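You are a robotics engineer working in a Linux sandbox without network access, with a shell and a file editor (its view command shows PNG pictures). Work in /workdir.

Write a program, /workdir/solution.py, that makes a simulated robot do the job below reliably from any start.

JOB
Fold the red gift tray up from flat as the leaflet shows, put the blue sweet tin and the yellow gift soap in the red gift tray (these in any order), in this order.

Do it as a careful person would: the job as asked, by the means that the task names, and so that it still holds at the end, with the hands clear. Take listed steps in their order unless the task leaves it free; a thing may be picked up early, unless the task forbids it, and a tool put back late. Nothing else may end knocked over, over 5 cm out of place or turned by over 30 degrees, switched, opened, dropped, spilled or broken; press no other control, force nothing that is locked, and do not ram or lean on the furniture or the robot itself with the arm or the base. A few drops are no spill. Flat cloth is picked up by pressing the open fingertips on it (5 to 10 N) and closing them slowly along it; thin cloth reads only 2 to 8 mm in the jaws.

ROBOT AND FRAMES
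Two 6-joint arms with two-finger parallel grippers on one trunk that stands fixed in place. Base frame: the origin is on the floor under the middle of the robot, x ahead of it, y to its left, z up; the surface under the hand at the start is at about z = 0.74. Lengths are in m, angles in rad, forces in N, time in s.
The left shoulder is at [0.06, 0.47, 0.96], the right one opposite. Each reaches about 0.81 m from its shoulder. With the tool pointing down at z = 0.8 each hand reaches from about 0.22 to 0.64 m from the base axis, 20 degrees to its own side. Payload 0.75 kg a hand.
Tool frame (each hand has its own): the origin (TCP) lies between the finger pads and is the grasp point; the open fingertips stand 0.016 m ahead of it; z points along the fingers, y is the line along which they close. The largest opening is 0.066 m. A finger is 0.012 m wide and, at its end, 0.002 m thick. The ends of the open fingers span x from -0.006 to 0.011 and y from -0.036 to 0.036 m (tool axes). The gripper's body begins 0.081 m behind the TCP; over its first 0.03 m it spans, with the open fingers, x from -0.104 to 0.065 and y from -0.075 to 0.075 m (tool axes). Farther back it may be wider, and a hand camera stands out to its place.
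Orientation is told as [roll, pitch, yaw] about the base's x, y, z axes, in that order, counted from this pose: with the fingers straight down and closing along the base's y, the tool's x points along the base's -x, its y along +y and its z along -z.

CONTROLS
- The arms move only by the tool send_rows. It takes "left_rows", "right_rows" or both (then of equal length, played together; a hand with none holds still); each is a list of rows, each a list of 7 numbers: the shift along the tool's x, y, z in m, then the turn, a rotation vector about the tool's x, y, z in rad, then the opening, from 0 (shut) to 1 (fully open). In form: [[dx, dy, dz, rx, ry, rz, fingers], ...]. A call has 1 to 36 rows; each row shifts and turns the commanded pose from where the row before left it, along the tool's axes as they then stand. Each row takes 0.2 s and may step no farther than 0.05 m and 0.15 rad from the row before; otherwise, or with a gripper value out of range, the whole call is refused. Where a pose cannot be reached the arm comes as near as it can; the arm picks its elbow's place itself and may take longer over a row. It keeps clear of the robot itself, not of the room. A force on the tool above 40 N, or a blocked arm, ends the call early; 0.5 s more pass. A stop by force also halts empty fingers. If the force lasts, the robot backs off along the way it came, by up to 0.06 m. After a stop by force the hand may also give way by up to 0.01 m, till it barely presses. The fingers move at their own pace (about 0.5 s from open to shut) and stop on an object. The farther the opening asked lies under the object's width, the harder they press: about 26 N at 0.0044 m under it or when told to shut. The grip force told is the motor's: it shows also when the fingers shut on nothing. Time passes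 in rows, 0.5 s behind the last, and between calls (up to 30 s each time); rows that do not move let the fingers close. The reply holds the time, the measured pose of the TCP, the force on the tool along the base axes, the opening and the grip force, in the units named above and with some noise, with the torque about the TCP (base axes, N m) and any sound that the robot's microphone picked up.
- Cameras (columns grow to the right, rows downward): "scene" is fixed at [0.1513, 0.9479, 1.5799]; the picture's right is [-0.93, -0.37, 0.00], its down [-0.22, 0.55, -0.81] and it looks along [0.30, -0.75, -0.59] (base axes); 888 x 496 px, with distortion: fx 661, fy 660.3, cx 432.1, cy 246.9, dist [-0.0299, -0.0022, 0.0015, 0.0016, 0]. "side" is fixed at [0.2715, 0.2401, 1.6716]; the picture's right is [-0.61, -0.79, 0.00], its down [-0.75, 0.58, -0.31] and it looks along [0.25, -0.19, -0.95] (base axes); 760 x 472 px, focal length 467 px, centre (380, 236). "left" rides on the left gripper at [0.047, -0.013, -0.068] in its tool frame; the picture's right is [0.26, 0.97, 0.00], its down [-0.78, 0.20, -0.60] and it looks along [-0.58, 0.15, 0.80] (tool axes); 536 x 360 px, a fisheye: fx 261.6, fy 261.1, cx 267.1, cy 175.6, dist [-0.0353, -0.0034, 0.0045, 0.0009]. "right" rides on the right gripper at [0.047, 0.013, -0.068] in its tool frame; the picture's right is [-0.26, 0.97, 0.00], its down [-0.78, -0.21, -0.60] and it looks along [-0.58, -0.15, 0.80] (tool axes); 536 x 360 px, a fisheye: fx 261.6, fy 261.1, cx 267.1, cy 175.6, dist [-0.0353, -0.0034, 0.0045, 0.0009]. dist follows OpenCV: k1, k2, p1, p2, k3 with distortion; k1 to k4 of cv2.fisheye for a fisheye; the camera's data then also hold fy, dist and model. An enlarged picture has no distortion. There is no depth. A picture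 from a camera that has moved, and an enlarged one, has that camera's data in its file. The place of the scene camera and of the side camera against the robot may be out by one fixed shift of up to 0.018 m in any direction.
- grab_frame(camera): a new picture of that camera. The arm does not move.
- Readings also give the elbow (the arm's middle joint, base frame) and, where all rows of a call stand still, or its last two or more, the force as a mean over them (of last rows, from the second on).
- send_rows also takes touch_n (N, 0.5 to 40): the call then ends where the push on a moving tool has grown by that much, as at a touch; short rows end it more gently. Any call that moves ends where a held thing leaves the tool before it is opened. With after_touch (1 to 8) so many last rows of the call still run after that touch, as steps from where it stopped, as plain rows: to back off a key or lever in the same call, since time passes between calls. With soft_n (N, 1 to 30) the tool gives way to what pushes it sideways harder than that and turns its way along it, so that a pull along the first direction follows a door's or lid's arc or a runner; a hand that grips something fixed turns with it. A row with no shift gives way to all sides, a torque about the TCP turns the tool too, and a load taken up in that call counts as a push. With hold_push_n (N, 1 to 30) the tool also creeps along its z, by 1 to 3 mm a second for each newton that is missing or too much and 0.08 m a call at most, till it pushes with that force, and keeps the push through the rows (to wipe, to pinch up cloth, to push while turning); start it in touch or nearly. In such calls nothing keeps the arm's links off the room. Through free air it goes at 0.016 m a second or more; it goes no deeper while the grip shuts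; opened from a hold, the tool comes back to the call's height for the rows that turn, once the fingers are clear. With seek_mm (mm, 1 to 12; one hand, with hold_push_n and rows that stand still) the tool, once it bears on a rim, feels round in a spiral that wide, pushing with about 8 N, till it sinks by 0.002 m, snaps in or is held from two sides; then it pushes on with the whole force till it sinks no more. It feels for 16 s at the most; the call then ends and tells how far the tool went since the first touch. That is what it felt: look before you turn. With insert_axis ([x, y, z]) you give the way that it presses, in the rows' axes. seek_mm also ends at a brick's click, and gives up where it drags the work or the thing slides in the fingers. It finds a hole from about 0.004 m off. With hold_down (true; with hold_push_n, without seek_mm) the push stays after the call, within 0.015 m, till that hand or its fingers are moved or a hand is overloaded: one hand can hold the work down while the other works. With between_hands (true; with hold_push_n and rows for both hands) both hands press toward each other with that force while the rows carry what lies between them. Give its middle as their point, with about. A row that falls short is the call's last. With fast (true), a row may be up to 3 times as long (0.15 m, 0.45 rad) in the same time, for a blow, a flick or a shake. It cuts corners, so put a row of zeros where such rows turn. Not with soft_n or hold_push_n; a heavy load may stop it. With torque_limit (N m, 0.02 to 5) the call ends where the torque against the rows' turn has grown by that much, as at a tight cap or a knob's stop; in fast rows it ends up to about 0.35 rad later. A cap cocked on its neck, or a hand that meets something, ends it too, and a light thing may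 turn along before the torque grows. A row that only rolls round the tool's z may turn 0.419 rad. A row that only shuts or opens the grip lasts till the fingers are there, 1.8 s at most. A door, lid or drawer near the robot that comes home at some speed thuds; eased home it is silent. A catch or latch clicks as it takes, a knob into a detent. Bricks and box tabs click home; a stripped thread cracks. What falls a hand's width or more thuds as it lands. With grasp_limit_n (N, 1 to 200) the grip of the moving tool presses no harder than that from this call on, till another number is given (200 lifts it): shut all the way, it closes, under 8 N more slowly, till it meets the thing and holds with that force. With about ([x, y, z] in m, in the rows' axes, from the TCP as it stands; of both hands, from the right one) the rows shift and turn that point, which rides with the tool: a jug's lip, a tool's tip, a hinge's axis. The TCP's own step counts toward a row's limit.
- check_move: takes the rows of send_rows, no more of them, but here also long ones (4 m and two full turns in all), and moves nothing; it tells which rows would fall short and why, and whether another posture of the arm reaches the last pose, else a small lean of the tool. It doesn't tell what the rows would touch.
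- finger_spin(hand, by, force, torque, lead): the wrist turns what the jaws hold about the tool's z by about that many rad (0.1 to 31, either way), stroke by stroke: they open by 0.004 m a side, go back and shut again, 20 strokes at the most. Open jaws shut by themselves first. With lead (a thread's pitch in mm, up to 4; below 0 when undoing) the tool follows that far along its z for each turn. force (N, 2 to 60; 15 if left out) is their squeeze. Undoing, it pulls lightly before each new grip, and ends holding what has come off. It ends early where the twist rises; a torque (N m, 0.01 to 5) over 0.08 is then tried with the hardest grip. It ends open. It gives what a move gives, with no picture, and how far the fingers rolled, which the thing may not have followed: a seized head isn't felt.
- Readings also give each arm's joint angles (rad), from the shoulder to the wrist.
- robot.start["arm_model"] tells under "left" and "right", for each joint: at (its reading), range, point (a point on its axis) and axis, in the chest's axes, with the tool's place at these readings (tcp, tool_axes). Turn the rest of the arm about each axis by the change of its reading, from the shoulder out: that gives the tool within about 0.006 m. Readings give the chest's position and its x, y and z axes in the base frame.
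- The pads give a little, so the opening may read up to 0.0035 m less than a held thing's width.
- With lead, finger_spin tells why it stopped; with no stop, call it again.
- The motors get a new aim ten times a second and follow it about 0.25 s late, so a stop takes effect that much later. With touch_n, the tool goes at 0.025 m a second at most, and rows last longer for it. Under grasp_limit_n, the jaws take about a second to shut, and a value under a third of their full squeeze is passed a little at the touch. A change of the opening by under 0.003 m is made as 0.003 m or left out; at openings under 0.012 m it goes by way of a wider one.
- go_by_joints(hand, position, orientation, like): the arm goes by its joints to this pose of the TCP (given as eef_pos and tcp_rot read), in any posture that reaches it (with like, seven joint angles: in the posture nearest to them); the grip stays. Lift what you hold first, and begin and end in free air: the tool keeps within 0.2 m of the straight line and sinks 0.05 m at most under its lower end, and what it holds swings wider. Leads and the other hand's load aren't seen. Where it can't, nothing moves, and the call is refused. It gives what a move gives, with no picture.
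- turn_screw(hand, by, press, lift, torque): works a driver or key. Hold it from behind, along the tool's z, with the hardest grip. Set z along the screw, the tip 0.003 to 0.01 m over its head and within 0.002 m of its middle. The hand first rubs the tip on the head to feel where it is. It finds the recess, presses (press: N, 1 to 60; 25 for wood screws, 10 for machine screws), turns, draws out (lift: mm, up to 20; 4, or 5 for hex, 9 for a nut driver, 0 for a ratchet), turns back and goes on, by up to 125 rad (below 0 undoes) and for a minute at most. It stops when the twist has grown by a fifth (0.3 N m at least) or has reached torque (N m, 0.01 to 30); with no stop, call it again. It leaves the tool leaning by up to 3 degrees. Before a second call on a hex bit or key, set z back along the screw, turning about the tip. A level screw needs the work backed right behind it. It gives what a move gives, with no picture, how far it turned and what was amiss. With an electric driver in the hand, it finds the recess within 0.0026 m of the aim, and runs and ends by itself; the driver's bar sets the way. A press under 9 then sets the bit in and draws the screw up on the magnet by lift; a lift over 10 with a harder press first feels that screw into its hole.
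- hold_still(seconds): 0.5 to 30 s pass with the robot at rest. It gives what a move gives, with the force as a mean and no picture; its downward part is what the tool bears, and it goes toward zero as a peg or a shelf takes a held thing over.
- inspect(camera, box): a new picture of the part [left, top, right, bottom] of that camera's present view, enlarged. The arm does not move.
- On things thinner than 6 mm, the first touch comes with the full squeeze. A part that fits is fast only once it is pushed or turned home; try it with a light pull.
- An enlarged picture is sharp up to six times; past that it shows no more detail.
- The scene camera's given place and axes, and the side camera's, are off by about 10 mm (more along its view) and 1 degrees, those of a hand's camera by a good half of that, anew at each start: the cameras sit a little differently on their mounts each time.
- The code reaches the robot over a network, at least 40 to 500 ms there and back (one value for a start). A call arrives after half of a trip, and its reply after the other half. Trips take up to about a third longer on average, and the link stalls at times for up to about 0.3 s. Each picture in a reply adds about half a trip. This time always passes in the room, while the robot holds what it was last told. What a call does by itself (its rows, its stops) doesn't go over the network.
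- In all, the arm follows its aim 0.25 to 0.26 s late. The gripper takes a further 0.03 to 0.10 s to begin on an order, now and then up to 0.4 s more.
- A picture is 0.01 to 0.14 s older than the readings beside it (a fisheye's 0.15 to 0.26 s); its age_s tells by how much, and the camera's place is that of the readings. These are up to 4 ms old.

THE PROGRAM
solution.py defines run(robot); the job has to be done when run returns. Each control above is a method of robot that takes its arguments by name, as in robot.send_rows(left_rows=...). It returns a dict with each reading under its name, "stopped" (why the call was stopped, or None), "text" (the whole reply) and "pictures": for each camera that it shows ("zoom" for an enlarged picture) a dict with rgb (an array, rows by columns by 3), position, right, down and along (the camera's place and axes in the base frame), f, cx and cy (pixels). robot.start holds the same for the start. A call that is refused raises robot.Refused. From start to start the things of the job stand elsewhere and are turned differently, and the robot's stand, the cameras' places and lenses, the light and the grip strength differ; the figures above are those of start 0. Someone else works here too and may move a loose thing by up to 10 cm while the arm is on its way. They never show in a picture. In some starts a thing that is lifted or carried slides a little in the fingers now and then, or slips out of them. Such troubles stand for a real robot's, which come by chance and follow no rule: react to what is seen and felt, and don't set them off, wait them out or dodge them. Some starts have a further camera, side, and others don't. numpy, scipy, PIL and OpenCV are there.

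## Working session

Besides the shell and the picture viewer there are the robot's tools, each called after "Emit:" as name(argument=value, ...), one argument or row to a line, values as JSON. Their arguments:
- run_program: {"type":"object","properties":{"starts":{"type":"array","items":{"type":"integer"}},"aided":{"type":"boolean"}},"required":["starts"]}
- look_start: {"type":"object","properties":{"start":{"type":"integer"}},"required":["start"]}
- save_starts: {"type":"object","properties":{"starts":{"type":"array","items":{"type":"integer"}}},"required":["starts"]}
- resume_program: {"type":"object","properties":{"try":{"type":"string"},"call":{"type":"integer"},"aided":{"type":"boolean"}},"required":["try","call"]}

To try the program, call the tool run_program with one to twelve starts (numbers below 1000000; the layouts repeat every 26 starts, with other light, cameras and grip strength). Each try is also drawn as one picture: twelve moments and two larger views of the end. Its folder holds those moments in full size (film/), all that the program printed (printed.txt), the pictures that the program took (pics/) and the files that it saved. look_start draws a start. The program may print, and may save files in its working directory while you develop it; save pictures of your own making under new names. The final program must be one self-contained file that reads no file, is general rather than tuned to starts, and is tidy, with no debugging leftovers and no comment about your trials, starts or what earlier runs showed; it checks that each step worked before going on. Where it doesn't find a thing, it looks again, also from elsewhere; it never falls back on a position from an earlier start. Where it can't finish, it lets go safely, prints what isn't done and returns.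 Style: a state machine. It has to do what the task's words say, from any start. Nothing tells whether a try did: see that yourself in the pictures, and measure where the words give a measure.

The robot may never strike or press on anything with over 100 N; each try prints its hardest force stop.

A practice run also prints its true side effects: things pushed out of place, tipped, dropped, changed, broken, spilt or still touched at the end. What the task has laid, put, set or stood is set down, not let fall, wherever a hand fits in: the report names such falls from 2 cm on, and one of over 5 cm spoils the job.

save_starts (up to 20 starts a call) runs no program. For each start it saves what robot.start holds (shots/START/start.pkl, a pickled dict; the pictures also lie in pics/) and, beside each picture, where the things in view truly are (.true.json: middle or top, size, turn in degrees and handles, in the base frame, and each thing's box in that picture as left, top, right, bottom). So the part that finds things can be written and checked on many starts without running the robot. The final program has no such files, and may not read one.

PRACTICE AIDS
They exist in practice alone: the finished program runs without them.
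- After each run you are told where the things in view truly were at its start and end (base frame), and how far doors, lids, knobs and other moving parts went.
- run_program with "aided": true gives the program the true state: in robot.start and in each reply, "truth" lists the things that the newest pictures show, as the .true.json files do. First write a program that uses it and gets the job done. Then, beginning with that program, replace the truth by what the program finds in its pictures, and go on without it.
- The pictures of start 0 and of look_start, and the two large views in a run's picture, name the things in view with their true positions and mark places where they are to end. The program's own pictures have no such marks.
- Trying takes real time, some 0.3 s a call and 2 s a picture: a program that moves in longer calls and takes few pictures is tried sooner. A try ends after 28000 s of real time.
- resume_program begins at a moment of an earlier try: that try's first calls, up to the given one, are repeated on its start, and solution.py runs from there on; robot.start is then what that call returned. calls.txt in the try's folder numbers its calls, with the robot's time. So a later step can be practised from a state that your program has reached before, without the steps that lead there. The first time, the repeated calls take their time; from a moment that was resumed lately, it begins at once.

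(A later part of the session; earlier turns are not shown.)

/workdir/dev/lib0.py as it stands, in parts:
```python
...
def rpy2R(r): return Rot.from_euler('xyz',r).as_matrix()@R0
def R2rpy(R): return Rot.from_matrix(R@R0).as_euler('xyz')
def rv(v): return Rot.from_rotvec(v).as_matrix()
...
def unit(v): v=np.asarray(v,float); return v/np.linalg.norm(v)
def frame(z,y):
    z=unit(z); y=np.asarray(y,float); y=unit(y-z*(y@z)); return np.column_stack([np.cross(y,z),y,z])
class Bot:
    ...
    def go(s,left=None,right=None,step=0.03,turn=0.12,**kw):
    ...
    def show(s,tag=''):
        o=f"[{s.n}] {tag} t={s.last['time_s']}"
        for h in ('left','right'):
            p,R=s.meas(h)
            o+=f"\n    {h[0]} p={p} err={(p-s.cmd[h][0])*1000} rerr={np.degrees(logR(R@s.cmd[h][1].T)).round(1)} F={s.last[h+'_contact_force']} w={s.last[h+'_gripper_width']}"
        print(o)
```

```bash
cd /workdir; cut -c1-400 runs/004_start4/printed.txt; ls runs/004_start4/pics | grep png; python3 -c "
from PIL import Image
import glob
ims=[Image.open(f) for f in sorted(glob.glob('runs/004_start4/pics/*zoom.png'))]
W=Image.new('RGB',(888*2,498*2))
for i,m in enumerate(ims[:4]): print(m.size); W.paste(m,(888*(i%2),498*(i//2)))
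W.save('pics/a.png')"
```

```text
[0] start t=0.0
    l p=[0.3761 0.183  1.0022] err=[0. 0. 0.] rerr=[0. 0. 0.] F=[0.2, -0.1, 0.1] w=0.0659
    r p=[ 0.329  -0.1323  1.0589] err=[0. 0. 0.] rerr=[0. 0. 0.] F=[-0.3, 0.5, 0.4] w=0.0659
4.755706071853638 time_s: 3.4
left_eef_pos: [0.417, 0.1506, 0.8536]
left_tcp_rot: [-0.002, 0.002, 0.0]
left_contact_force: [-8.3, 7.0, 0.4]
left_torque: [0.22, 0.13, 0.02]
left_gripper_width: 0.0659
left_gripper_force: 0.0
left_joint angles: [0.73, 0.557, 0.0, 1.463, 0.003, 1.124, 0.726]
left_elbow: [0.2158, 0.3312, 1.183]
right_eef_pos: [0.4178, -0.148, 0.8558]
right_tcp_rot: [-0.002, -0.009, 1.571]
right_contact_force: [-4.6, -2.6, 1.8]
right_torque: [-0.21, 0.17, 0.0]
right_gripper_width: 0.0
right_gripper_force: 25.6
right_joint angles: [0.731, 0.555, 0.0, 1.457, 0.003, 1.124, -0.843]
right_elbow: [0.215, -0.3311, 1.184]
left joints allow a turn about the tool's z of: [3.665, -2.269]
right joints allow a turn about the tool's z of: [3.84, -2.094]
chest position: [-0.0, -0.0001, 0.96]
chest axes: [[1.0, 0.0, 0.0], [0.0, 1.0, 0.0], [0.0, 0.0, 1.0]] ['stopped', 'text', 'time_s', 'left_eef_pos', 'left_tcp_rot', 'left_contact_force', 'left_torque', 'left_gripper_width', 'left_gripper_force', 'left_joint angles', 'left_elbow', 'right_eef_pos', 'right_tcp_rot', 'right_contact_force', 'right_torque', 'right_gripper_width', 'right_gripper_force', 'right_joint angles', 'right_elbow', "l
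[1] a t=3.4
    l p=[0.417  0.1506 0.8536] err=[-3.   0.6  3.6] rerr=[-0.1  0.1  0. ] F=[-8.3, 7.0, 0.4] w=0.0659
    r p=[ 0.4178 -0.148   0.8558] err=[-2.2  2.   5.8] rerr=[ 0.5 -0.1  0.1] F=[-4.6, -2.6, 1.8] w=0.0
[2] still t=4.2
    l p=[0.4175 0.1505 0.8535] err=[-2.5  0.5  3.5] rerr=[-0.1  0.1  0. ] F=[-8.5, 7.0, 0.2] w=0.0659
    r p=[ 0.4181 -0.148   0.8549] err=[-1.9  2.   4.9] rerr=[ 0.5 -0.1  0.2] F=[-4.2, -2.9, 1.9] w=0.0
[3] still t=5.0
    l p=[0.4176 0.1501 0.8535] err=[-2.4  0.1  3.5] rerr=[-0.2 -0.   0. ] F=[-8.1, 6.7, 2.2] w=0.0659
    r p=[ 0.4182 -0.148   0.8549] err=[-1.8  2.   4.9] rerr=[ 0.5 -0.1  0.2] F=[-4.0, -2.6, 1.5] w=0.0
[4] still t=5.8
    l p=[0.4179 0.15   0.8536] err=[-2.1  0.   3.6] rerr=[-0.2 -0.   0. ] F=[-7.6, 6.0, 1.2] w=0.0659
    r p=[ 0.4183 -0.148   0.8548] err=[-1.7  2.   4.8] rerr=[ 0.5 -0.1  0.2] F=[-4.2, -2.7, 1.9] w=0.0
scene 0.9402108192443848 taken ['stopped', 'text', 'taken', 'truth', 'pictures']
side 0.6858959197998047 taken ['stopped', 'text', 'taken', 'truth', 'pictures']
left 0.9733805656433105 taken ['stopped', 'text', 'taken', 'truth', 'pictures']
right 0.8559999465942383 taken ['stopped', 'text', 'taken', 'truth', 'pictures']
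[5] small t=7.7
    l p=[0.4191 0.1495 0.8536] err=[-0.9 -0.5  5.6] rerr=[-0.4 -0.2 -0. ] F=[-3.8, 1.4, 3.2] w=0.0659
    r p=[ 0.4192 -0.149   0.8544] err=[-2.8  1.   4.4] rerr=[ 0.5 -0.1  0.2] F=[-8.0, -6.0, 1.6] w=0.0
[6] small t=8.5
    l p=[0.4196 0.1495 0.8525] err=[-0.4 -0.5  6.5] rerr=[-0.4 -0.3 -0. ] F=[-4.3, 3.4, 1.9] w=0.0659
    r p=[ 0.4205 -0.1486  0.8529] err=[-3.5  1.4  2.9] rerr=[ 0.5 -0.1  0.2] F=[-9.9, -8.9, -0.2] w=0.0
[7] small t=9.3
    l p=[0.4201 0.1491 0.8505] err=[ 0.1 -0.9  6.5] rerr=[-0.5 -0.3 -0. ] F=[-4.3, 2.7, 2.9] w=0.0659
    r p=[ 0.423  -0.1484  0.8537] err=[-3.   1.6  3.7] rerr=[ 0.5 -0.1  0.2] F=[-10.1, -7.8, -0.3] w=0.0
[8] small t=10.1
    l p=[0.4209 0.1487 0.8499] err=[ 0.9 -1.3  7.9] rerr=[-0.6 -0.5 -0. ] F=[-1.5, 1.0, 3.4] w=0.0659
    r p=[ 0.425  -0.1492  0.853 ] err=[-3.   0.8  3. ] rerr=[ 0.5 -0.1  0.2] F=[-10.9, -8.9, -0.3] w=0.0
[9] small t=10.8
    l p=[0.4209 0.1485 0.8472] err=[ 0.9 -1.5  7.2] rerr=[-0.5 -0.3 -0. ] F=[-2.4, 2.7, 2.8] w=0.0659
    r p=[ 0.4275 -0.1489  0.8538] err=[-2.5  1.1  3.8] rerr=[ 0.5 -0.1  0.1] F=[-10.3, -8.2, -0.5] w=0.0
[10] small back t=11.6
    l p=[0.4209 0.1486 0.847 ] err=[ 0.9 -1.4  5. ] rerr=[-0.5 -0.3 -0. ] F=[1.1, -2.1, 2.3] w=0.0659
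    r p=[ 0.4276 -0.1488  0.8538] err=[-0.4  1.2  3.8] rerr=[ 0.5 -0.1  0.1] F=[-2.9, -3.0, 1.4] w=0.0
[11] small back t=12.4
    l p=[0.4208 0.1487 0.8469] err=[ 0.8 -1.3  2.9] rerr=[-0.5 -0.3 -0. ] F=[1.0, -0.8, 0.1] w=0.0659
    r p=[ 0.4276 -0.1489  0.8537] err=[1.6 1.1 3.7] rerr=[ 0.5 -0.1  0.1] F=[2.2, 3.4, 2.4] w=0.0
[12] small back t=13.2
    l p=[0.4196 0.1498 0.8468] err=[-0.4 -0.2  0.8] rerr=[-0.2 -0.   0. ] F=[-4.3, 4.4, -1.6] w=0.0659
    r p=[ 0.4258 -0.1501  0.8511] err=[ 1.8 -0.1  1.1] rerr=[0.3 0.1 0.2] F=[6.1, 5.4, 1.5] w=0.0
[13] small back t=14.0
    l p=[0.4194 0.1501 0.8469] err=[-0.6  0.1 -1.1] rerr=[-0.1  0.1  0. ] F=[-3.9, 3.1, -2.1] w=0.0659
    r p=[ 0.4221 -0.1498  0.8488] err=[ 0.1  0.2 -1.2] rerr=[0.1 0.4 0.2] F=[6.7, 5.8, 1.4] w=0.0
[14] small back t=14.8
    l p=[0.4188 0.1504 0.8469] err=[-1.2  0.4 -3.1] rerr=[0.  0.3 0. ] F=[-2.4, 2.1, -1.7] w=0.0659
    r p=[ 0.4211 -0.1497  0.8477] err=[ 1.1  0.3 -2.3] rerr=[-0.   0.5  0.2] F=[7.3, 5.7, 1.3] w=0.0
[15] small back t=15.6
    l p=[0.4178 0.1514 0.8471] err=[-2.2  1.4 -4.9] rerr=[0.2 0.5 0.1] F=[-5.4, 4.3, -3.1] w=0.0659
    r p=[ 0.4184 -0.1505  0.8453] err=[ 0.4 -0.5 -4.7] rerr=[-0.2  0.7  0.2] F=[8.2, 6.9, 0.0] w=0.0
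[16] small back t=16.4
    l p=[0.4173 0.1519 0.8474] err=[-2.7  1.9 -6.6] rerr=[0.4 0.7 0.1] F=[-4.2, 3.7, -2.8] w=0.0659
    r p=[ 0.4161 -0.1505  0.8436] err=[ 0.1 -0.5 -6.4] rerr=[-0.4  0.9  0.2] F=[8.0, 6.9, -1.1] w=0.0
[17] small back t=17.2
    l p=[0.4177 0.1517 0.8489] err=[-2.3  1.7 -7.1] rerr=[0.5 0.8 0.1] F=[-4.8, 3.7, -3.6] w=0.0659
    r p=[ 0.4133 -0.1506  0.8417] err=[-0.7 -0.6 -8.3] rerr=[-0.6  1.   0.2] F=[9.6, 8.3, -2.2] w=0.0
{'stopped': None, 'text': 'left hand would fall short: row 1 (row 1: joint 2 at its end (1 is at the shoulder); short by 0.244 m and 0.0 rad; no clear posture reaches the last pose from here)', 'left hand would fall short': 'row 1 (row 1: joint 2 at its end (1 is at the shoulder); short by 0.244 m and 0.0 rad; no clear posture reaches the last pose from here)', 'truth': [{'name': 'red gift tray', 
2.82 times; it has an f, cx and cy of its own {'position': array([ 0.401 , -0.197 ,  0.9106]), 'right': array([-0.9665,  0.2559,  0.0155]), 'down': array([0.2166, 0.7828, 0.5834]), 'along': array([ 0.1371,  0.5672, -0.812 ]), 'f': 737.4, 'cx': 264.8, 'cy': 316.8, 'age_s': 0.218}
000_left.png
000_right.png
000_scene.png
000_side.png
006_scene.png
007_side.png
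008_left.png
009_right.png
010_zoom.png
011_zoom.png
012_zoom.png
013_zoom.png
030_zoom.png
(888, 498)
(760, 472)
(888, 498)
(760, 472)
```

View /workdir/pics/a.png

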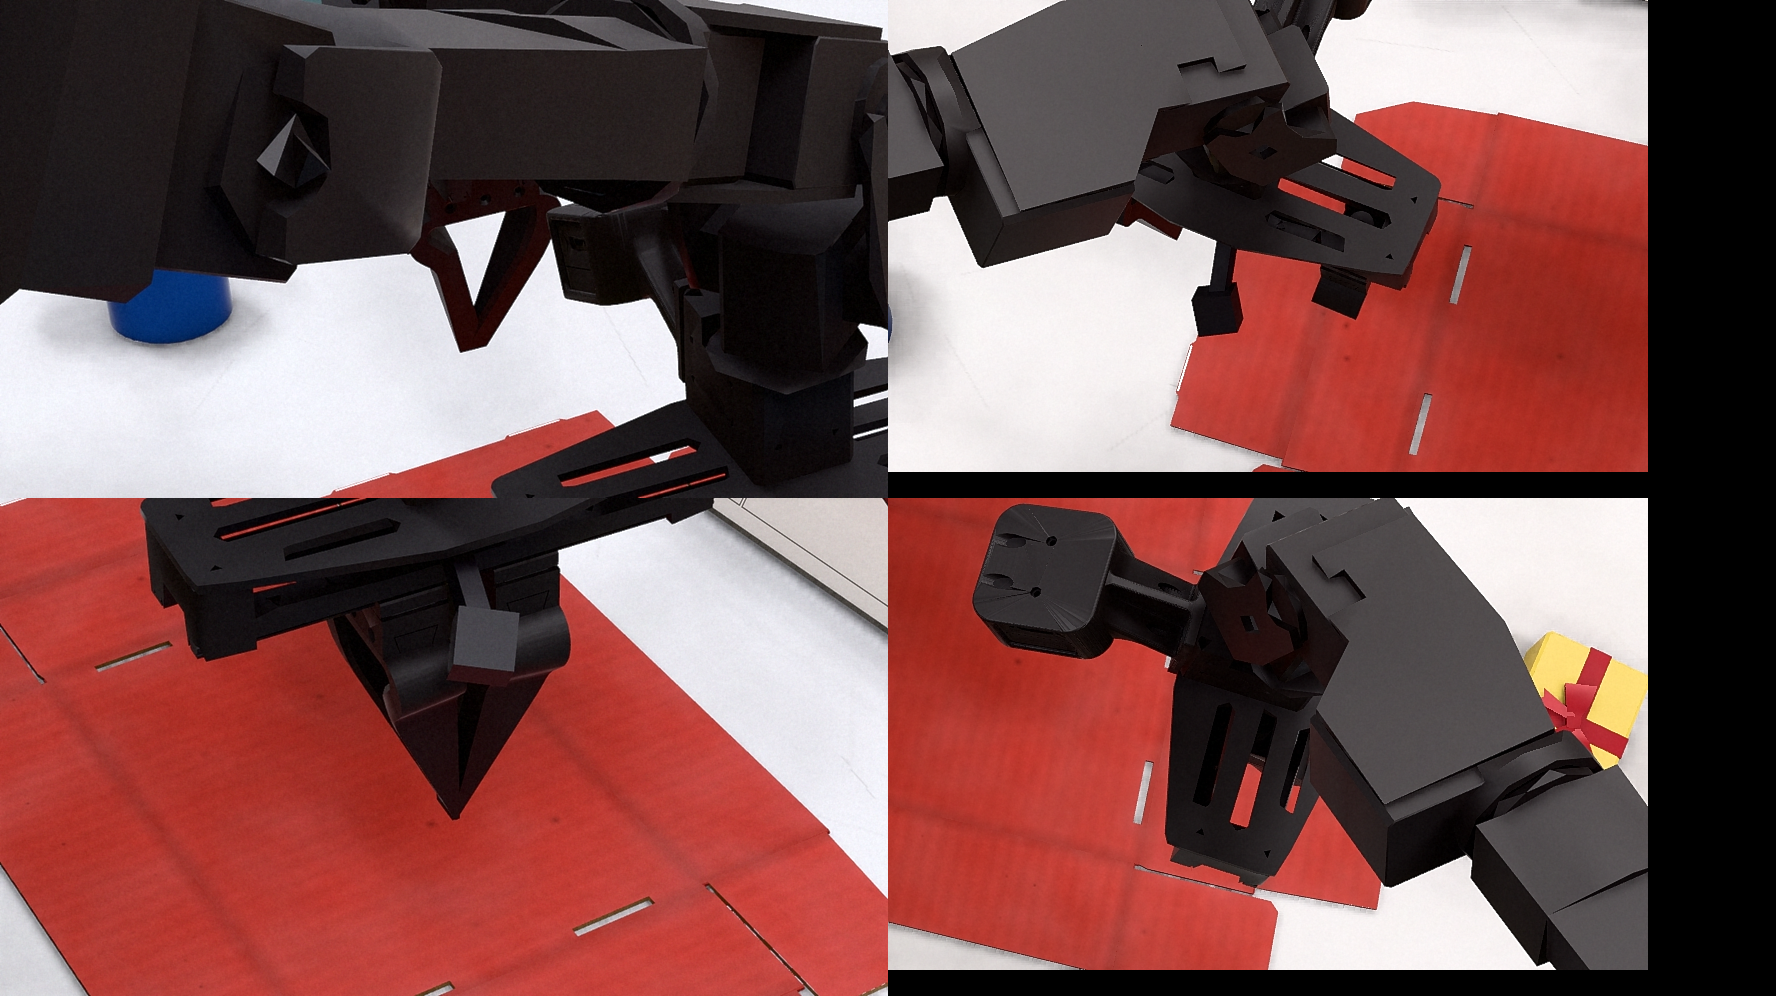

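```bash
cd /workdir/dev; cat >> lib0.py <<'EOF'
class Kin:
    def __init__(s,start,h):
        m=start['arm_model'][h]; k=[0,1,3,4,5,6]; s.k=k
        s.at=np.array(m['at'])[k]; s.rng=np.array(m['range'])[k]; c=np.array(start['chest position'])
        s.pt=np.array(m['point'])[k]+c; s.ax=np.array([unit(a) for a in np.array(m['axis'])[k]])
        s.p=np.array(m['tcp'])+c; U,_,V=np.linalg.svd(np.array(m['tool_axes']).T); s.R=U@V
    def fk(s,q,full=False):
        R=np.eye(3); t=np.zeros(3); P=[];A=[]
        for i in range(6):
            P.append(R@s.pt[i]+t); A.append(R@s.ax[i])
            Ri=cv2.Rodrigues(s.ax[i]*(q[i]-s.at[i]))[0]; t=R@(s.pt[i]-Ri@s.pt[i])+t; R=R@Ri
        p=R@s.p+t; R=R@s.R
        return (p,R,np.array(P),np.array(A)) if full else (p,R)
    def jac(s,q):
        p,R,P,A=s.fk(q,True); return np.vstack([np.cross(A,p-P).T,A.T])
    def ik(s,p,R,q=None,it=60):
        q=s.at.copy() if q is None else np.array(q,float)
        for _ in range(it):
            p0,Rc,P,A=s.fk(q,True); e=np.r_[p-p0,0.3*cv2.Rodrigues(R@Rc.T)[0].ravel()]
            if np.linalg.norm(e)<1e-4: break
            J=np.vstack([np.cross(A,p0-P).T,0.3*A.T]); dq=J.T@np.linalg.solve(J@J.T+1e-4*np.eye(6),e)
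            q=np.clip(q+dq*min(1,0.4/np.abs(dq).max()),s.rng[:,0],s.rng[:,1])
        return q,np.linalg.norm(e)
def proj(P,X):
    d=np.atleast_2d(X)-P['position']; c=np.stack([d@P['right'],d@P['down'],d@P['along']],-1); x=c[:,0]/c[:,2]; y=c[:,1]/c[:,2]
    m=P.get('model')
    if m=='fisheye':
        r=np.hypot(c[:,0],c[:,1]); th=np.arctan2(r,c[:,2]); k=P['dist']; t=th*(1+k[0]*th**2+k[1]*th**4+k[2]*th**6+k[3]*th**8); x=c[:,0]/r*t; y=c[:,1]/r*t
    elif m=='radial':
        k1,k2,p1,p2,k3=P['dist']; r2=x*x+y*y; f=1+k1*r2+k2*r2**2+k3*r2**3; x,y=x*f+2*p1*x*y+p2*(r2+2*x*x),y*f+p1*(r2+2*y*y)+2*p2*x*y
    return np.stack([P['cx']+P['f']*x,P['cy']+P.get('fy',P['f'])*y],-1)
def zoom(b,cam,X,half,name=None):
    P=b.r.start['pictures'][cam]; u,v=proj(P,X)[0]; w=half*P['f']/np.linalg.norm(X-P['position']); H,W=P['rgb'].shape[:2]; h=w*H/W
    u=np.clip(u,w,W-w); v=np.clip(v,h,H-h)
    r=b.r.inspect(camera=cam,box=[int(u-w),int(v-h),int(u+w),int(v+h)]); Z=r['pictures']['zoom']
    if r.get('truth'): b.truth=r['truth']
    if name: Image.fromarray(Z['rgb']).save(name+'.png'); pickle.dump((Z,{k:v for k,v in b.last.items() if k!='pictures'}),open(name+'.pkl','wb'))
    return Z
EOF
cat > t1.py <<'EOF'
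from lib0 import *
st=pickle.load(open('../shots/4/start.pkl','rb'))
K=Kin(st,'right')
print(K.fk(np.array([0.731, 0.555,  1.457, 0.003, 1.124, -0.843])))
print(st['pictures']['side']['position'],st['pictures']['side']['along'])
c=st['pictures']['side']['position']
p=np.array([0.5,-0.05,0.95]); ray=unit(p-c)
z=np.array([0.3,1,0]); z=unit(z-ray*(z@ray))
for y in (np.cross(z,ray),-np.cross(z,ray),ray,-ray):
    R=frame(z,y); print(K.ik(p,R),R[:,0])
EOF
python3 t1.py
```

```text
(array([ 0.4178, -0.1485,  0.8557]), array([[ 0.001 , -1.    ,  0.0023],
       [-1.    , -0.001 ,  0.0065],
       [-0.0065, -0.0023, -1.    ]]))
[ 0.1515 -0.0516  1.712 ] [ 0.2945  0.1025 -0.9501]
(array([ 0.5255,  0.7319,  1.6403, -0.8949, -1.158 ,  0.1619]), np.float64(4.9430374033204724e-05)) [ 0.4159  0.0019 -0.9094]
(array([0.5253, 0.7323, 1.6401, 2.2467, 1.16  , 0.1616]), np.float64(7.740623407430818e-07)) [-0.4159 -0.0019  0.9094]
(array([0.5254, 0.7318, 1.6408, 2.2476, 1.1592, 1.7319]), np.float64(6.15212987189848e-05)) [ 0.8775 -0.2633  0.4008]
(array([ 0.5252,  0.7319,  1.6403,  2.2456,  1.1593, -1.4085]), np.float64(7.252646432787148e-05)) [-0.8775  0.2633 -0.4008]
```

```bash
cd /workdir/dev; cat > e2.py <<'EOF'
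def run(robot):
    b=Bot(robot)
    c=robot.start['pictures']['side']['position']
    b.go(left=([0.3,0.4,1.0],rpy2R([0,0,0]),1.0))
    p=np.array([0.45,0.0,0.95]); ray=unit(p-c)
    z=np.array([0.3,1,0]); z=unit(z-ray*(z@ray))
    R=frame(z,np.cross(z,ray))
    b.go(right=(p,R,1.0)); b.go(right=(p,R,1.0)); b.show()
    zoom(b,'side',p-0.06*z,0.2,'g1'); zoom(b,'side',p-0.02*z,0.1,'g2')
    b.go(right=(p,R,0.0)); b.go(right=(p,R,0.0)); zoom(b,'side',p-0.02*z,0.1,'g3')
    R=frame(z,-ray)
    b.go(right=(p,R,0.0)); b.go(right=(p,R,0.0)); b.show()
    zoom(b,'side',p-0.06*z,0.2,'g4'); zoom(b,'side',p-0.02*z,0.1,'g5')
    robot.grab_frame(camera='right')
EOF
cat lib0.py e2.py > ../solution.py
```

```text
(no output)
```

Emit:
run_program(
  starts=[4],
)

```text
start 4: the program ran to its end; ended at 14 s after 13 calls; force stops 0; side effects: none; picture: runs/005_start4/film.png
truly, at the start (base frame, m): red gift tray middle [0.444, -0.026, 0.741], turned -85.0 degrees; blue sweet tin middle [0.352, 0.346, 0.76], turned 5.0 degrees; red gift tray inside top [0.448, -0.025, 0.742], turned -85.0 degrees; yellow gift soap middle [0.5, -0.3, 0.756], turned 172.0 degrees; red gift tray left inner wall middle [0.427, 0.162, 0.741], turned to 0.0 degrees (shut 90.0, open 0.0); red gift tray left wall top middle [0.429, 0.134, 0.741], turned to 0.0 degrees (shut 90.0, open 0.0); red gift tray left outer wall middle [0.432, 0.106, 0.741], turned to 0.0 degrees (shut 90.0, open 0.0); red gift tray left front ear middle [0.336, 0.1, 0.741], turned to 0.0 degrees (shut 90.0, open 0.0); red gift tray left back ear middle [0.527, 0.118, 0.741], turned to 0.0 degrees (shut 90.0, open 0.0); red gift tray right front ear middle [0.361, -0.169, 0.741], turned to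 0.0 degrees (shut 90.0, open 0.0); red gift tray front wall middle [0.347, -0.034, 0.741], turned to 0.0 degrees (shut 90.0, open 0.0); red gift tray right outer wall middle [0.456, -0.157, 0.741], turned to 0.0 degrees (shut 90.0, open 0.0); red gift tray right wall top middle [0.459, -0.185, 0.741], turned to 0.0 degrees (shut 90.0, open 0.0); red gift tray right inner wall middle [0.462, -0.213, 0.741], turned to 0.0 degrees (shut 90.0, open 0.0); red gift tray back wall middle [0.541, -0.017, 0.741], turned to 0.0 degrees (shut 90.0, open 0.0); red gift tray right back ear middle [0.552, -0.151, 0.741], turned to 0.0 degrees (shut 90.0, open 0.0)
truly, at the end (base frame, m): red gift tray middle [0.444, -0.026, 0.741], turned -85.0 degrees; blue sweet tin middle [0.352, 0.346, 0.76], turned 5.0 degrees; red gift tray inside top [0.448, -0.025, 0.742], turned -85.0 degrees; yellow gift soap middle [0.5, -0.3, 0.756], turned 172.0 degrees; red gift tray front wall middle [0.347, -0.034, 0.741], turned to 0.0 degrees (shut 90.0, open 0.0); red gift tray right front ear middle [0.361, -0.169, 0.741], turned to 0.0 degrees (shut 90.0, open 0.0); red gift tray right outer wall middle [0.456, -0.157, 0.741], turned to 0.0 degrees (shut 90.0, open 0.0); ring pad middle [0.38, 0.555, 0.758], turned -90.0 degrees; red gift tray right wall top middle [0.459, -0.185, 0.741], turned to 0.0 degrees (shut 90.0, open 0.0); red gift tray back wall middle [0.541, -0.017, 0.741], turned to 0.0 degrees (shut 90.0, open 0.0); red gift tray left outer wall middle [0.432, 0.106, 0.741], turned to 0.0 degrees (shut 90.0, open 0.0); red gift tray left front ear middle [0.336, 0.1, 0.741], turned to 0.0 degrees (shut 90.0, open 0.0); red gift tray right inner wall middle [0.462, -0.213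, 0.741], turned to 0.0 degrees (shut 90.0, open 0.0); red gift tray right back ear middle [0.552, -0.151, 0.741], turned to 0.0 degrees (shut 90.0, open 0.0); red gift tray left wall top middle [0.429, 0.134, 0.741], turned to 0.0 degrees (shut 90.0, open 0.0); red gift tray left back ear middle [0.527, 0.118, 0.741], turned to 0.0 degrees (shut 90.0, open 0.0)
truly, parts that move: red gift tray left inner wall turns from 90 (shut) to 0 (open) degrees: 0 at the start, 0 to 0 on the way, 0 at the end; red gift tray left wall top turns from 90 (shut) to 0 (open) degrees: 0 at the start, 0 to 0 on the way, 0 at the end; red gift tray left outer wall turns from 90 (shut) to 0 (open) degrees: 0 at the start, 0 to 0 on the way, 0 at the end; red gift tray left front ear turns from 90 (shut) to 0 (open) degrees: 0 at the start, 0 to 0 on the way, 0 at the end; red gift tray left back ear turns from 90 (shut) to 0 (open) degrees: 0 at the start, 0 to 0 on the way, 0 at the end; red gift tray right front ear turns from 90 (shut) to 0 (open) degrees: 0 at the start, 0 to 0 on the way, 0 at the end; red gift tray front wall turns from 90 (shut) to 0 (open) degrees: 0 at the start, 0 to 0 on the way, 0 at the end; red gift tray right outer wall turns from 90 (shut) to 0 (open) degrees: 0 at the start, 0 to 0 on the way, 0 at the end
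[3]  t=5.8
    l p=[0.3002 0.3975 0.9983] err=[ 0.2 -2.5 -1.7] rerr=[-0.3  0.6  0.1] F=[6.7, -3.4, 0.9] w=0.0659
    r p=[ 0.396 -0.058  1.007] err=[-54. -58.  57.] rerr=[-22.4  42.1 -30.2] F=[-1.0, 3.3, 3.5] w=0.0659
[7]  t=13.4
    l p=[0.2997 0.3978 0.9978] err=[-0.3 -2.2 -2.2] rerr=[-0.4  0.5  0.2] F=[4.3, -1.5, -0.4] w=0.0659
    r p=[ 0.3956 -0.0584  1.0034] err=[-54.4 -58.4  53.4] rerr=[-22.9  42.1 -30.1] F=[-2.5, -4.0, 1.2] w=0.0
```

```bash
cd /workdir/dev; cat >> lib0.py <<'EOF'
def by_joints(b,h,p,R,like=None):
    kw={} if like is None else dict(like=[float(x) for x in np.insert(like,2,0)])
    b.last=b.r.go_by_joints(hand=h,position=[float(x) for x in p],orientation=[float(x) for x in R2rpy(R)],**kw); b.n+=1
    b.cmd[h]=[np.array(p,float),R,b.cmd[h][2]]
EOF
cat > e2.py <<'EOF'
def run(robot):
    b=Bot(robot)
    c=robot.start['pictures']['side']['position']
    b.go(left=([0.3,0.4,1.0],rpy2R([0,0,0]),1.0))
    p=np.array([0.45,0.0,0.95]); ray=unit(p-c)
    z=np.array([0.3,1,0]); z=unit(z-ray*(z@ray))
    R=frame(z,np.cross(z,ray))
    by_joints(b,'right',p,R); print(b.last['text']); b.go(right=(p,R,1.0)); b.show()
    zoom(b,'side',p-0.06*z,0.2,'g1'); zoom(b,'side',p-0.02*z,0.1,'g2')
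    b.go(right=(p,R,0.0)); b.go(right=(p,R,0.0)); zoom(b,'side',p-0.02*z,0.1,'g3')
    R=frame(z,-ray)
    b.go(right=(p,R,0.0)); b.go(right=(p,R,0.0)); b.show()
    zoom(b,'side',p-0.06*z,0.2,'g4'); zoom(b,'side',p-0.02*z,0.1,'g5')
    robot.grab_frame(camera='right')
EOF
cat lib0.py e2.py > ../solution.py
cat > mont.py <<'EOF'
import sys
from PIL import Image
def mont(files,cols=2,out='/workdir/pics/a.png',w=None):
    ims=[Image.open(f).convert('RGB') for f in files]
    if w: ims=[m.resize((w,int(m.size[1]*w/m.size[0])),Image.LANCZOS) for m in ims]
    W=max(m.size[0] for m in ims); H=max(m.size[1] for m in ims); r=(len(ims)+cols-1)//cols
    M=Image.new('RGB',(W*cols,H*r))
    for i,m in enumerate(ims): M.paste(m,(W*(i%cols),H*(i//cols)))
    M.save(out)
if __name__=='__main__': mont(sys.argv[3:],int(sys.argv[1]),w=int(sys.argv[2]) or None)
EOF
```

```text
(no output)
```

Emit:
run_program(
  starts=[4],
  aided=true,
)

```text
start 4: the program crashed; ended at 2 s after 2 calls; force stops 0; side effects: none; picture: runs/006_start4/film.png
truly, at the start (base frame, m): red gift tray middle [0.444, -0.026, 0.741], turned -85.0 degrees; blue sweet tin middle [0.352, 0.346, 0.76], turned 5.0 degrees; red gift tray inside top [0.448, -0.025, 0.742], turned -85.0 degrees; yellow gift soap middle [0.5, -0.3, 0.756], turned 172.0 degrees; red gift tray left inner wall middle [0.427, 0.162, 0.741], turned to 0.0 degrees (shut 90.0, open 0.0); red gift tray left wall top middle [0.429, 0.134, 0.741], turned to 0.0 degrees (shut 90.0, open 0.0); red gift tray left outer wall middle [0.432, 0.106, 0.741], turned to 0.0 degrees (shut 90.0, open 0.0); red gift tray left front ear middle [0.336, 0.1, 0.741], turned to 0.0 degrees (shut 90.0, open 0.0); red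 gift tray left back ear middle [0.527, 0.118, 0.741], turned to 0.0 degrees (shut 90.0, open 0.0); red gift tray right front ear middle [0.361, -0.169, 0.741], turned to 0.0 degrees (shut 90.0, open 0.0); red gift tray front wall middle [0.347, -0.034, 0.741], turned to 0.0 degrees (shut 90.0, open 0.0); red gift tray right outer wall middle [0.456, -0.157, 0.741], turned to 0.0 degrees (shut 90.0, open 0.0); red gift tray right wall top middle [0.459, -0.185, 0.741], turned to 0.0 degrees (shut 90.0, open 0.0); red gift tray right inner wall middle [0.462, -0.213, 0.741], turned to 0.0 degrees (shut 90.0, open 0.0); red gift tray back wall middle [0.541, -0.017, 0.741], turned to 0.0 degrees (shut 90.0, open 0.0); red gift tray right back ear middle [0.552, -0.151, 0.741], turned to 0.0 degrees (shut 90.0, open 0.0)
truly, at the end (base frame, m): red gift tray middle [0.444, -0.026, 0.741], turned -85.0 degrees; blue sweet tin middle [0.352, 0.346, 0.76], turned 5.0 degrees; red gift tray inside top [0.448, -0.025, 0.742], turned -85.0 degrees; yellow gift soap middle [0.5, -0.3, 0.756], turned 172.0 degrees; ring pad middle [0.38, 0.555, 0.758], turned -90.0 degrees; red gift tray right front ear middle [0.361, -0.169, 0.741], turned to 0.0 degrees (shut 90.0, open 0.0); red gift tray front wall middle [0.347, -0.034, 0.741], turned to 0.0 degrees (shut 90.0, open 0.0); red gift tray right outer wall middle [0.456, -0.157, 0.741], turned to 0.0 degrees (shut 90.0, open 0.0); red gift tray right wall top middle [0.459, -0.185, 0.741], turned to 0.0 degrees (shut 90.0, open 0.0); watch pillow middle [0.38, 0.645, 0.758], turned -90.0 degrees; red gift tray right inner wall middle [0.462, -0.213, 0.741], turned to 0.0 degrees (shut 90.0, open 0.0); red gift tray left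 inner wall middle [0.427, 0.162, 0.741], turned to 0.0 degrees (shut 90.0, open 0.0); teal box lid middle [0.525, 0.6, 0.763], turned -90.0 degrees; red gift tray right back ear middle [0.552, -0.151, 0.741], turned to 0.0 degrees (shut 90.0, open 0.0); red gift tray left wall top middle [0.429, 0.134, 0.741], turned to 0.0 degrees (shut 90.0, open 0.0); red gift tray left front ear middle [0.336, 0.1, 0.741], turned to 0.0 degrees (shut 90.0, open 0.0)
truly, parts that move: red gift tray left inner wall turns from 90 (shut) to 0 (open) degrees: 0 at the start, 0 to 0 on the way, 0 at the end; red gift tray left wall top turns from 90 (shut) to 0 (open) degrees: 0 at the start, 0 to 0 on the way, 0 at the end; red gift tray left outer wall turns from 90 (shut) to 0 (open) degrees: 0 at the start, 0 to 0 on the way, 0 at the end; red gift tray left front ear turns from 90 (shut) to 0 (open) degrees: 0 at the start, 0 to 0 on the way, 0 at the end; red gift tray left back ear turns from 90 (shut) to 0 (open) degrees: 0 at the start, 0 to 0 on the way, 0 at the end; red gift tray right front ear turns from 90 (shut) to 0 (open) degrees: 0 at the start, 0 to 0 on the way, 0 at the end; red gift tray front wall turns from 90 (shut) to 0 (open) degrees: 0 at the start, 0 to 0 on the way, 0 at the end; red gift tray right outer wall turns from 90 (shut) to 0 (open) degrees: 0 at the start, 0 to 0 on the way, 0 at the end
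Traceback (most recent call last):
  File "solution.py", line 97, in run
    by_joints(b,'right',p,R); print(b.last['text']); b.go(right=(p,R,1.0)); b.show()
    ~~~~~~~~~^^^^^^^^^^^^^^^
  File "solution.py", line 88, in by_joints
    b.last=b.r.go_by_joints(hand=h,position=[float(x) for x in p],orientation=[float(x) for x in R2rpy(R)],**kw); b.n+=1
           ~~~~~~~~~~~~~~~~^^^^^^^^^^^^^^^^^^^^^^^^^^^^^^^^^^^^^^^^^^^^^^^^^^^^^^^^^^^^^^^^^^^^^^^^^^^^^^^^^^^^^
Refused: it found no way there; nothing moved
```

```bash
cd /workdir; d=$(ls -d runs/*|tail -1); python3 dev/mont.py 2 0 $d/g?.png $d/pics/*right.png
```

```text
Traceback (most recent call last):
  File "/workdir/dev/mont.py", line 10, in <module>
    if __name__=='__main__': mont(sys.argv[3:],int(sys.argv[1]),w=int(sys.argv[2]) or None)
                             ~~~~^^^^^^^^^^^^^^^^^^^^^^^^^^^^^^^^^^^^^^^^^^^^^^^^^^^^^^^^^^
  File "/workdir/dev/mont.py", line 4, in mont
    ims=[Image.open(f).convert('RGB') for f in files]
         ~~~~~~~~~~^^^
FileNotFoundError: [Errno 2] No such file or directory: 'runs/006_start4/g?.png'
```

View /workdir/pics/a.png

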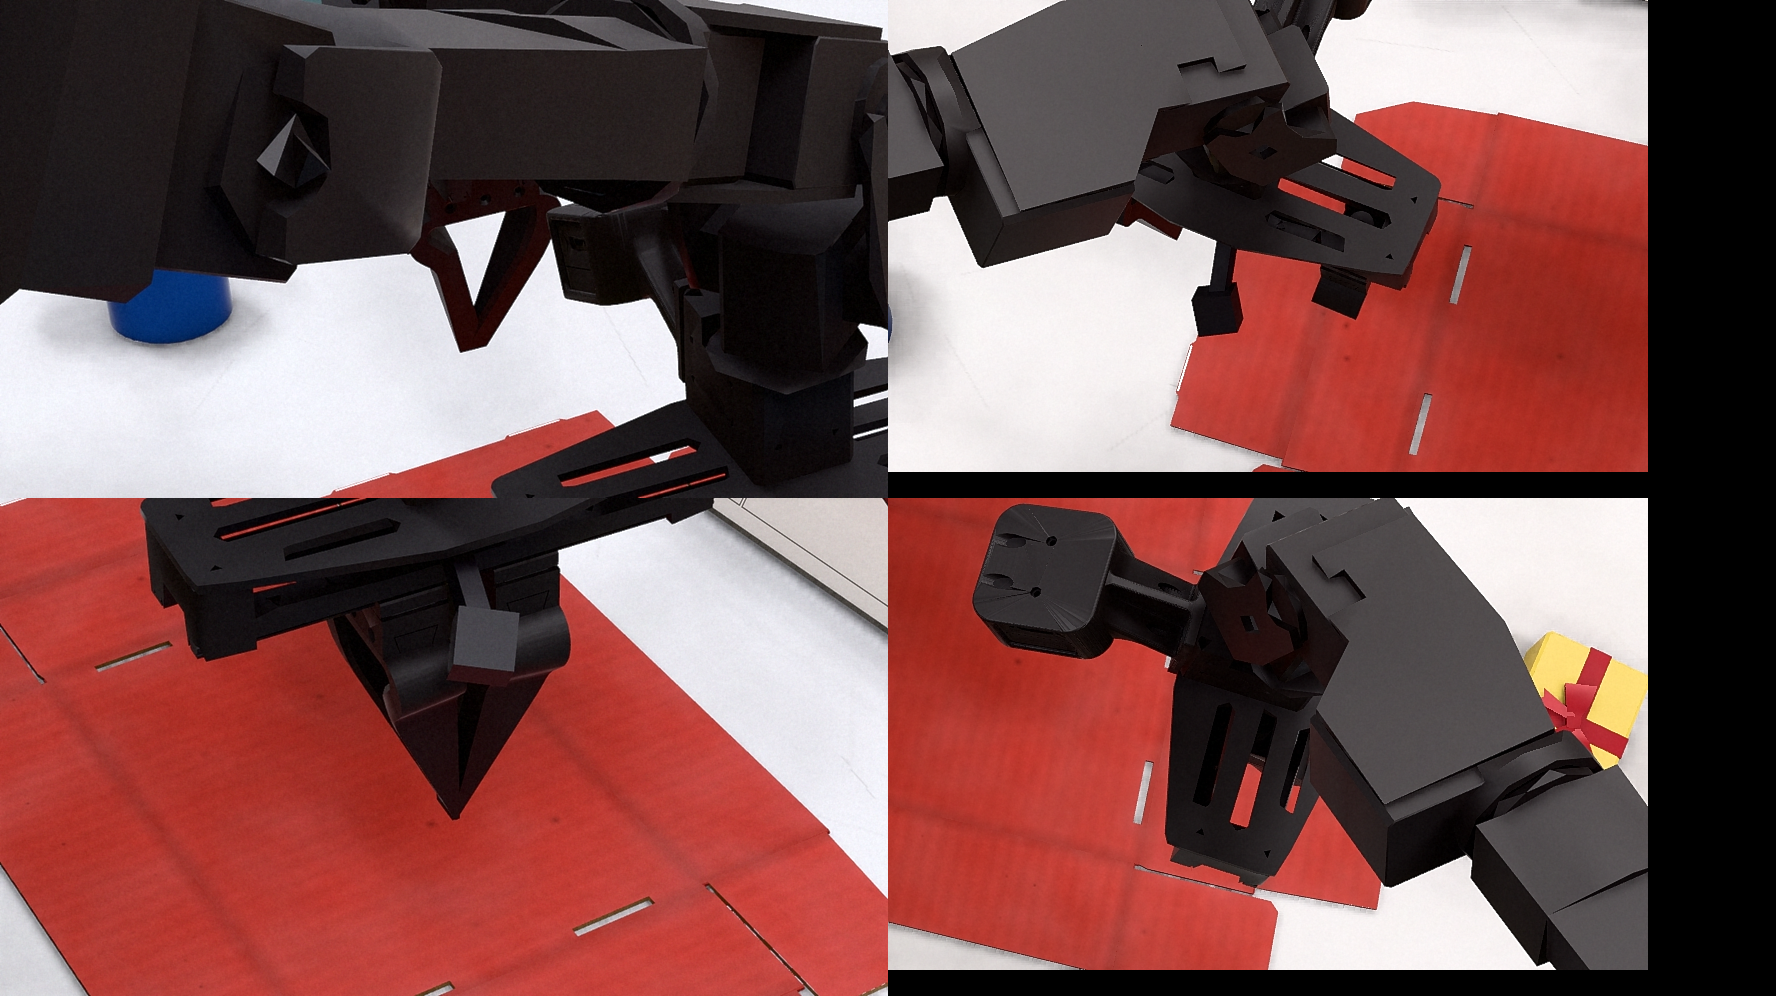

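```bash
cd /workdir/dev; cat > e2.py <<'EOF'
def run(robot):
    b=Bot(robot)
    c=robot.start['pictures']['scene']['position']
    b.go(right=[([0.42,-0.45,1.0],rpy2R([0,0,-0.5]),1.0),([0.35,-0.7,0.98],rpy2R([0,0,-1.0]),1.0)])
    p=np.array([0.42,0.1,0.84]); ray=unit(p-c)
    z=np.array([0.,0,-1]); z=unit(z-ray*(z@ray))
    R=frame(z,ray)
    b.go(left=(p,R,0.0)); b.go(left=(p,R,0.0)); b.show()
    zoom(b,'scene',p-0.08*z,0.27,'g4'); zoom(b,'scene',p-0.03*z,0.11,'g5')
    robot.grab_frame(camera='left')
    R=R@rv([0,0,np.pi/2])
    b.go(left=(p,R,1.0)); b.go(left=(p,R,1.0)); b.show()
    zoom(b,'scene',p-0.08*z,0.27,'g1'); zoom(b,'scene',p-0.03*z,0.11,'g2')
    robot.grab_frame(camera='left')
    b.go(left=(p,R,0.0)); b.go(left=(p,R,0.0)); zoom(b,'scene',p-0.03*z,0.11,'g3')
EOF
cat lib0.py e2.py > ../solution.py
cat > grid.py <<'EOF'
import sys; sys.path.insert(0,'/workdir/dev')
from lib0 import *
for n in sys.argv[2:]:
    Z,l=pickle.load(open(f'{sys.argv[1]}/{n}.pkl','rb')); p=np.array(l['left_eef_pos']); R=rpy2R(l['left_tcp_rot'])
    im=(255*(Z['rgb']/255.)**0.5).astype(np.uint8).copy(); ax=0 if n in('g4','g5') else 1
    for a in np.arange(-0.12,0.121,0.01):
        for z in np.arange(-0.2,0.021,0.01):
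            X=p+R[:,ax]*a+R[:,2]*z; u=proj(Z,X)[0]; cv2.circle(im,tuple(np.round(u).astype(int)),2 if (abs(a)<1e-6 or abs(z)<1e-6) else 1,(0,255,0),-1)
    Image.fromarray(im).save(f'/workdir/pics/{n}.png')
EOF
```

```text
(no output)
```

Emit:
run_program(
  starts=[4],
  aided=true,
)

```text
start 4: the program ran to its end; ended at 16 s after 14 calls; force stops 0; side effects: none; picture: runs/007_start4/film.png
truly, at the start (base frame, m): red gift tray middle [0.444, -0.026, 0.741], turned -85.0 degrees; blue sweet tin middle [0.352, 0.346, 0.76], turned 5.0 degrees; red gift tray inside top [0.448, -0.025, 0.742], turned -85.0 degrees; yellow gift soap middle [0.5, -0.3, 0.756], turned 172.0 degrees; red gift tray left inner wall middle [0.427, 0.162, 0.741], turned to 0.0 degrees (shut 90.0, open 0.0); red gift tray left wall top middle [0.429, 0.134, 0.741], turned to 0.0 degrees (shut 90.0, open 0.0); red gift tray left outer wall middle [0.432, 0.106, 0.741], turned to 0.0 degrees (shut 90.0, open 0.0); red gift tray left front ear middle [0.336, 0.1, 0.741], turned to 0.0 degrees (shut 90.0, open 0.0); red gift tray left back ear middle [0.527, 0.118, 0.741], turned to 0.0 degrees (shut 90.0, open 0.0); red gift tray right front ear middle [0.361, -0.169, 0.741], turned to 0.0 degrees (shut 90.0, open 0.0); red gift tray front wall middle [0.347, -0.034, 0.741], turned to 0.0 degrees (shut 90.0, open 0.0); red gift tray right outer wall middle [0.456, -0.157, 0.741], turned to 0.0 degrees (shut 90.0, open 0.0); red gift tray right wall top middle [0.459, -0.185, 0.741], turned to 0.0 degrees (shut 90.0, open 0.0); red gift tray right inner wall middle [0.462, -0.213, 0.741], turned to 0.0 degrees (shut 90.0, open 0.0); red gift tray back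 wall middle [0.541, -0.017, 0.741], turned to 0.0 degrees (shut 90.0, open 0.0); red gift tray right back ear middle [0.552, -0.151, 0.741], turned to 0.0 degrees (shut 90.0, open 0.0)
truly, at the end (base frame, m): red gift tray middle [0.444, -0.026, 0.741], turned -85.0 degrees; blue sweet tin middle [0.352, 0.346, 0.76], turned 5.0 degrees; red gift tray inside top [0.448, -0.025, 0.742], turned -85.0 degrees; yellow gift soap middle [0.5, -0.3, 0.756], turned 172.0 degrees; red gift tray left outer wall middle [0.432, 0.106, 0.741], turned to 0.0 degrees (shut 90.0, open 0.0); red gift tray left wall top middle [0.429, 0.134, 0.741], turned to 0.0 degrees (shut 90.0, open 0.0); red gift tray left inner wall middle [0.427, 0.162, 0.741], turned to 0.0 degrees (shut 90.0, open 0.0); red gift tray left front ear middle [0.336, 0.1, 0.741], turned to 0.0 degrees (shut 90.0, open 0.0); red gift tray left back ear middle [0.527, 0.118, 0.741], turned to 0.0 degrees (shut 90.0, open 0.0); red gift tray front wall middle [0.347, -0.034, 0.741], turned to 0.0 degrees (shut 90.0, open 0.0); red gift tray back wall middle [0.541, -0.017, 0.741], turned to 0.0 degrees (shut 90.0, open 0.0); red gift tray right outer wall middle [0.456, -0.157, 0.741], turned to 0.0 degrees (shut 90.0, open 0.0); red gift tray right front ear middle [0.361, -0.169, 0.741], turned to 0.0 degrees (shut 90.0, open 0.0); lantern panel middle [0.559, -0.79, 0.796], turned -90.0 degrees; red gift tray right back ear middle [0.552, -0.151, 0.741], turned to 0.0 degrees (shut 90.0, open 0.0); red gift tray right wall top middle [0.459, -0.185, 0.741], turned to 0.0 degrees (shut 90.0, open 0.0)
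truly, parts that move: red gift tray left inner wall turns from 90 (shut) to 0 (open) degrees: 0 at the start, 0 to 0 on the way, 0 at the end; red gift tray left wall top turns from 90 (shut) to 0 (open) degrees: 0 at the start, 0 to 0 on the way, 0 at the end; red gift tray left outer wall turns from 90 (shut) to 0 (open) degrees: 0 at the start, 0 to 0 on the way, 0 at the end; red gift tray left front ear turns from 90 (shut) to 0 (open) degrees: 0 at the start, 0 to 0 on the way, 0 at the end; red gift tray left back ear turns from 90 (shut) to 0 (open) degrees: 0 at the start, 0 to 0 on the way, 0 at the end; red gift tray right front ear turns from 90 (shut) to 0 (open) degrees: 0 at the start, 0 to 0 on the way, 0 at the end; red gift tray front wall turns from 90 (shut) to 0 (open) degrees: 0 at the start, 0 to 0 on the way, 0 at the end; red gift tray right outer wall turns from 90 (shut) to 0 (open) degrees: 0 at the start, 0 to 0 on the way, 0 at the end
[3]  t=7.6
    l p=[0.4177 0.1002 0.8448] err=[-2.3  0.2  4.8] rerr=[ 0.2 -0.2 -0.2] F=[-8.9, 5.2, 2.5] w=0.0
    r p=[ 0.3464 -0.6943  0.9738] err=[-3.6  5.7 -6.2] rerr=[ 1.7  0.  -0. ] F=[-5.9, 4.6, -1.3] w=0.0659
[5]  t=12.9
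    l p=[0.4195 0.099  0.8445] err=[-0.5 -1.   4.5] rerr=[-0.2 -0.1  0.2] F=[-5.9, 4.3, 1.1] w=0.0659
    r p=[ 0.3472 -0.695   0.9743] err=[-2.8  5.  -5.7] rerr=[ 1.7 -0.1 -0. ] F=[-4.4, 3.8, -0.1] w=0.0659
```

```bash
cd /workdir; d=$(ls -d runs/*|tail -1); python3 dev/grid.py $d g1 g2 g3 g4 g5; python3 dev/mont.py 2 0 pics/g1.png pics/g2.png pics/g4.png pics/g5.png pics/g3.png $(ls $d/pics/*left.png | sed -n 2p)
```

```text
(no output)
```

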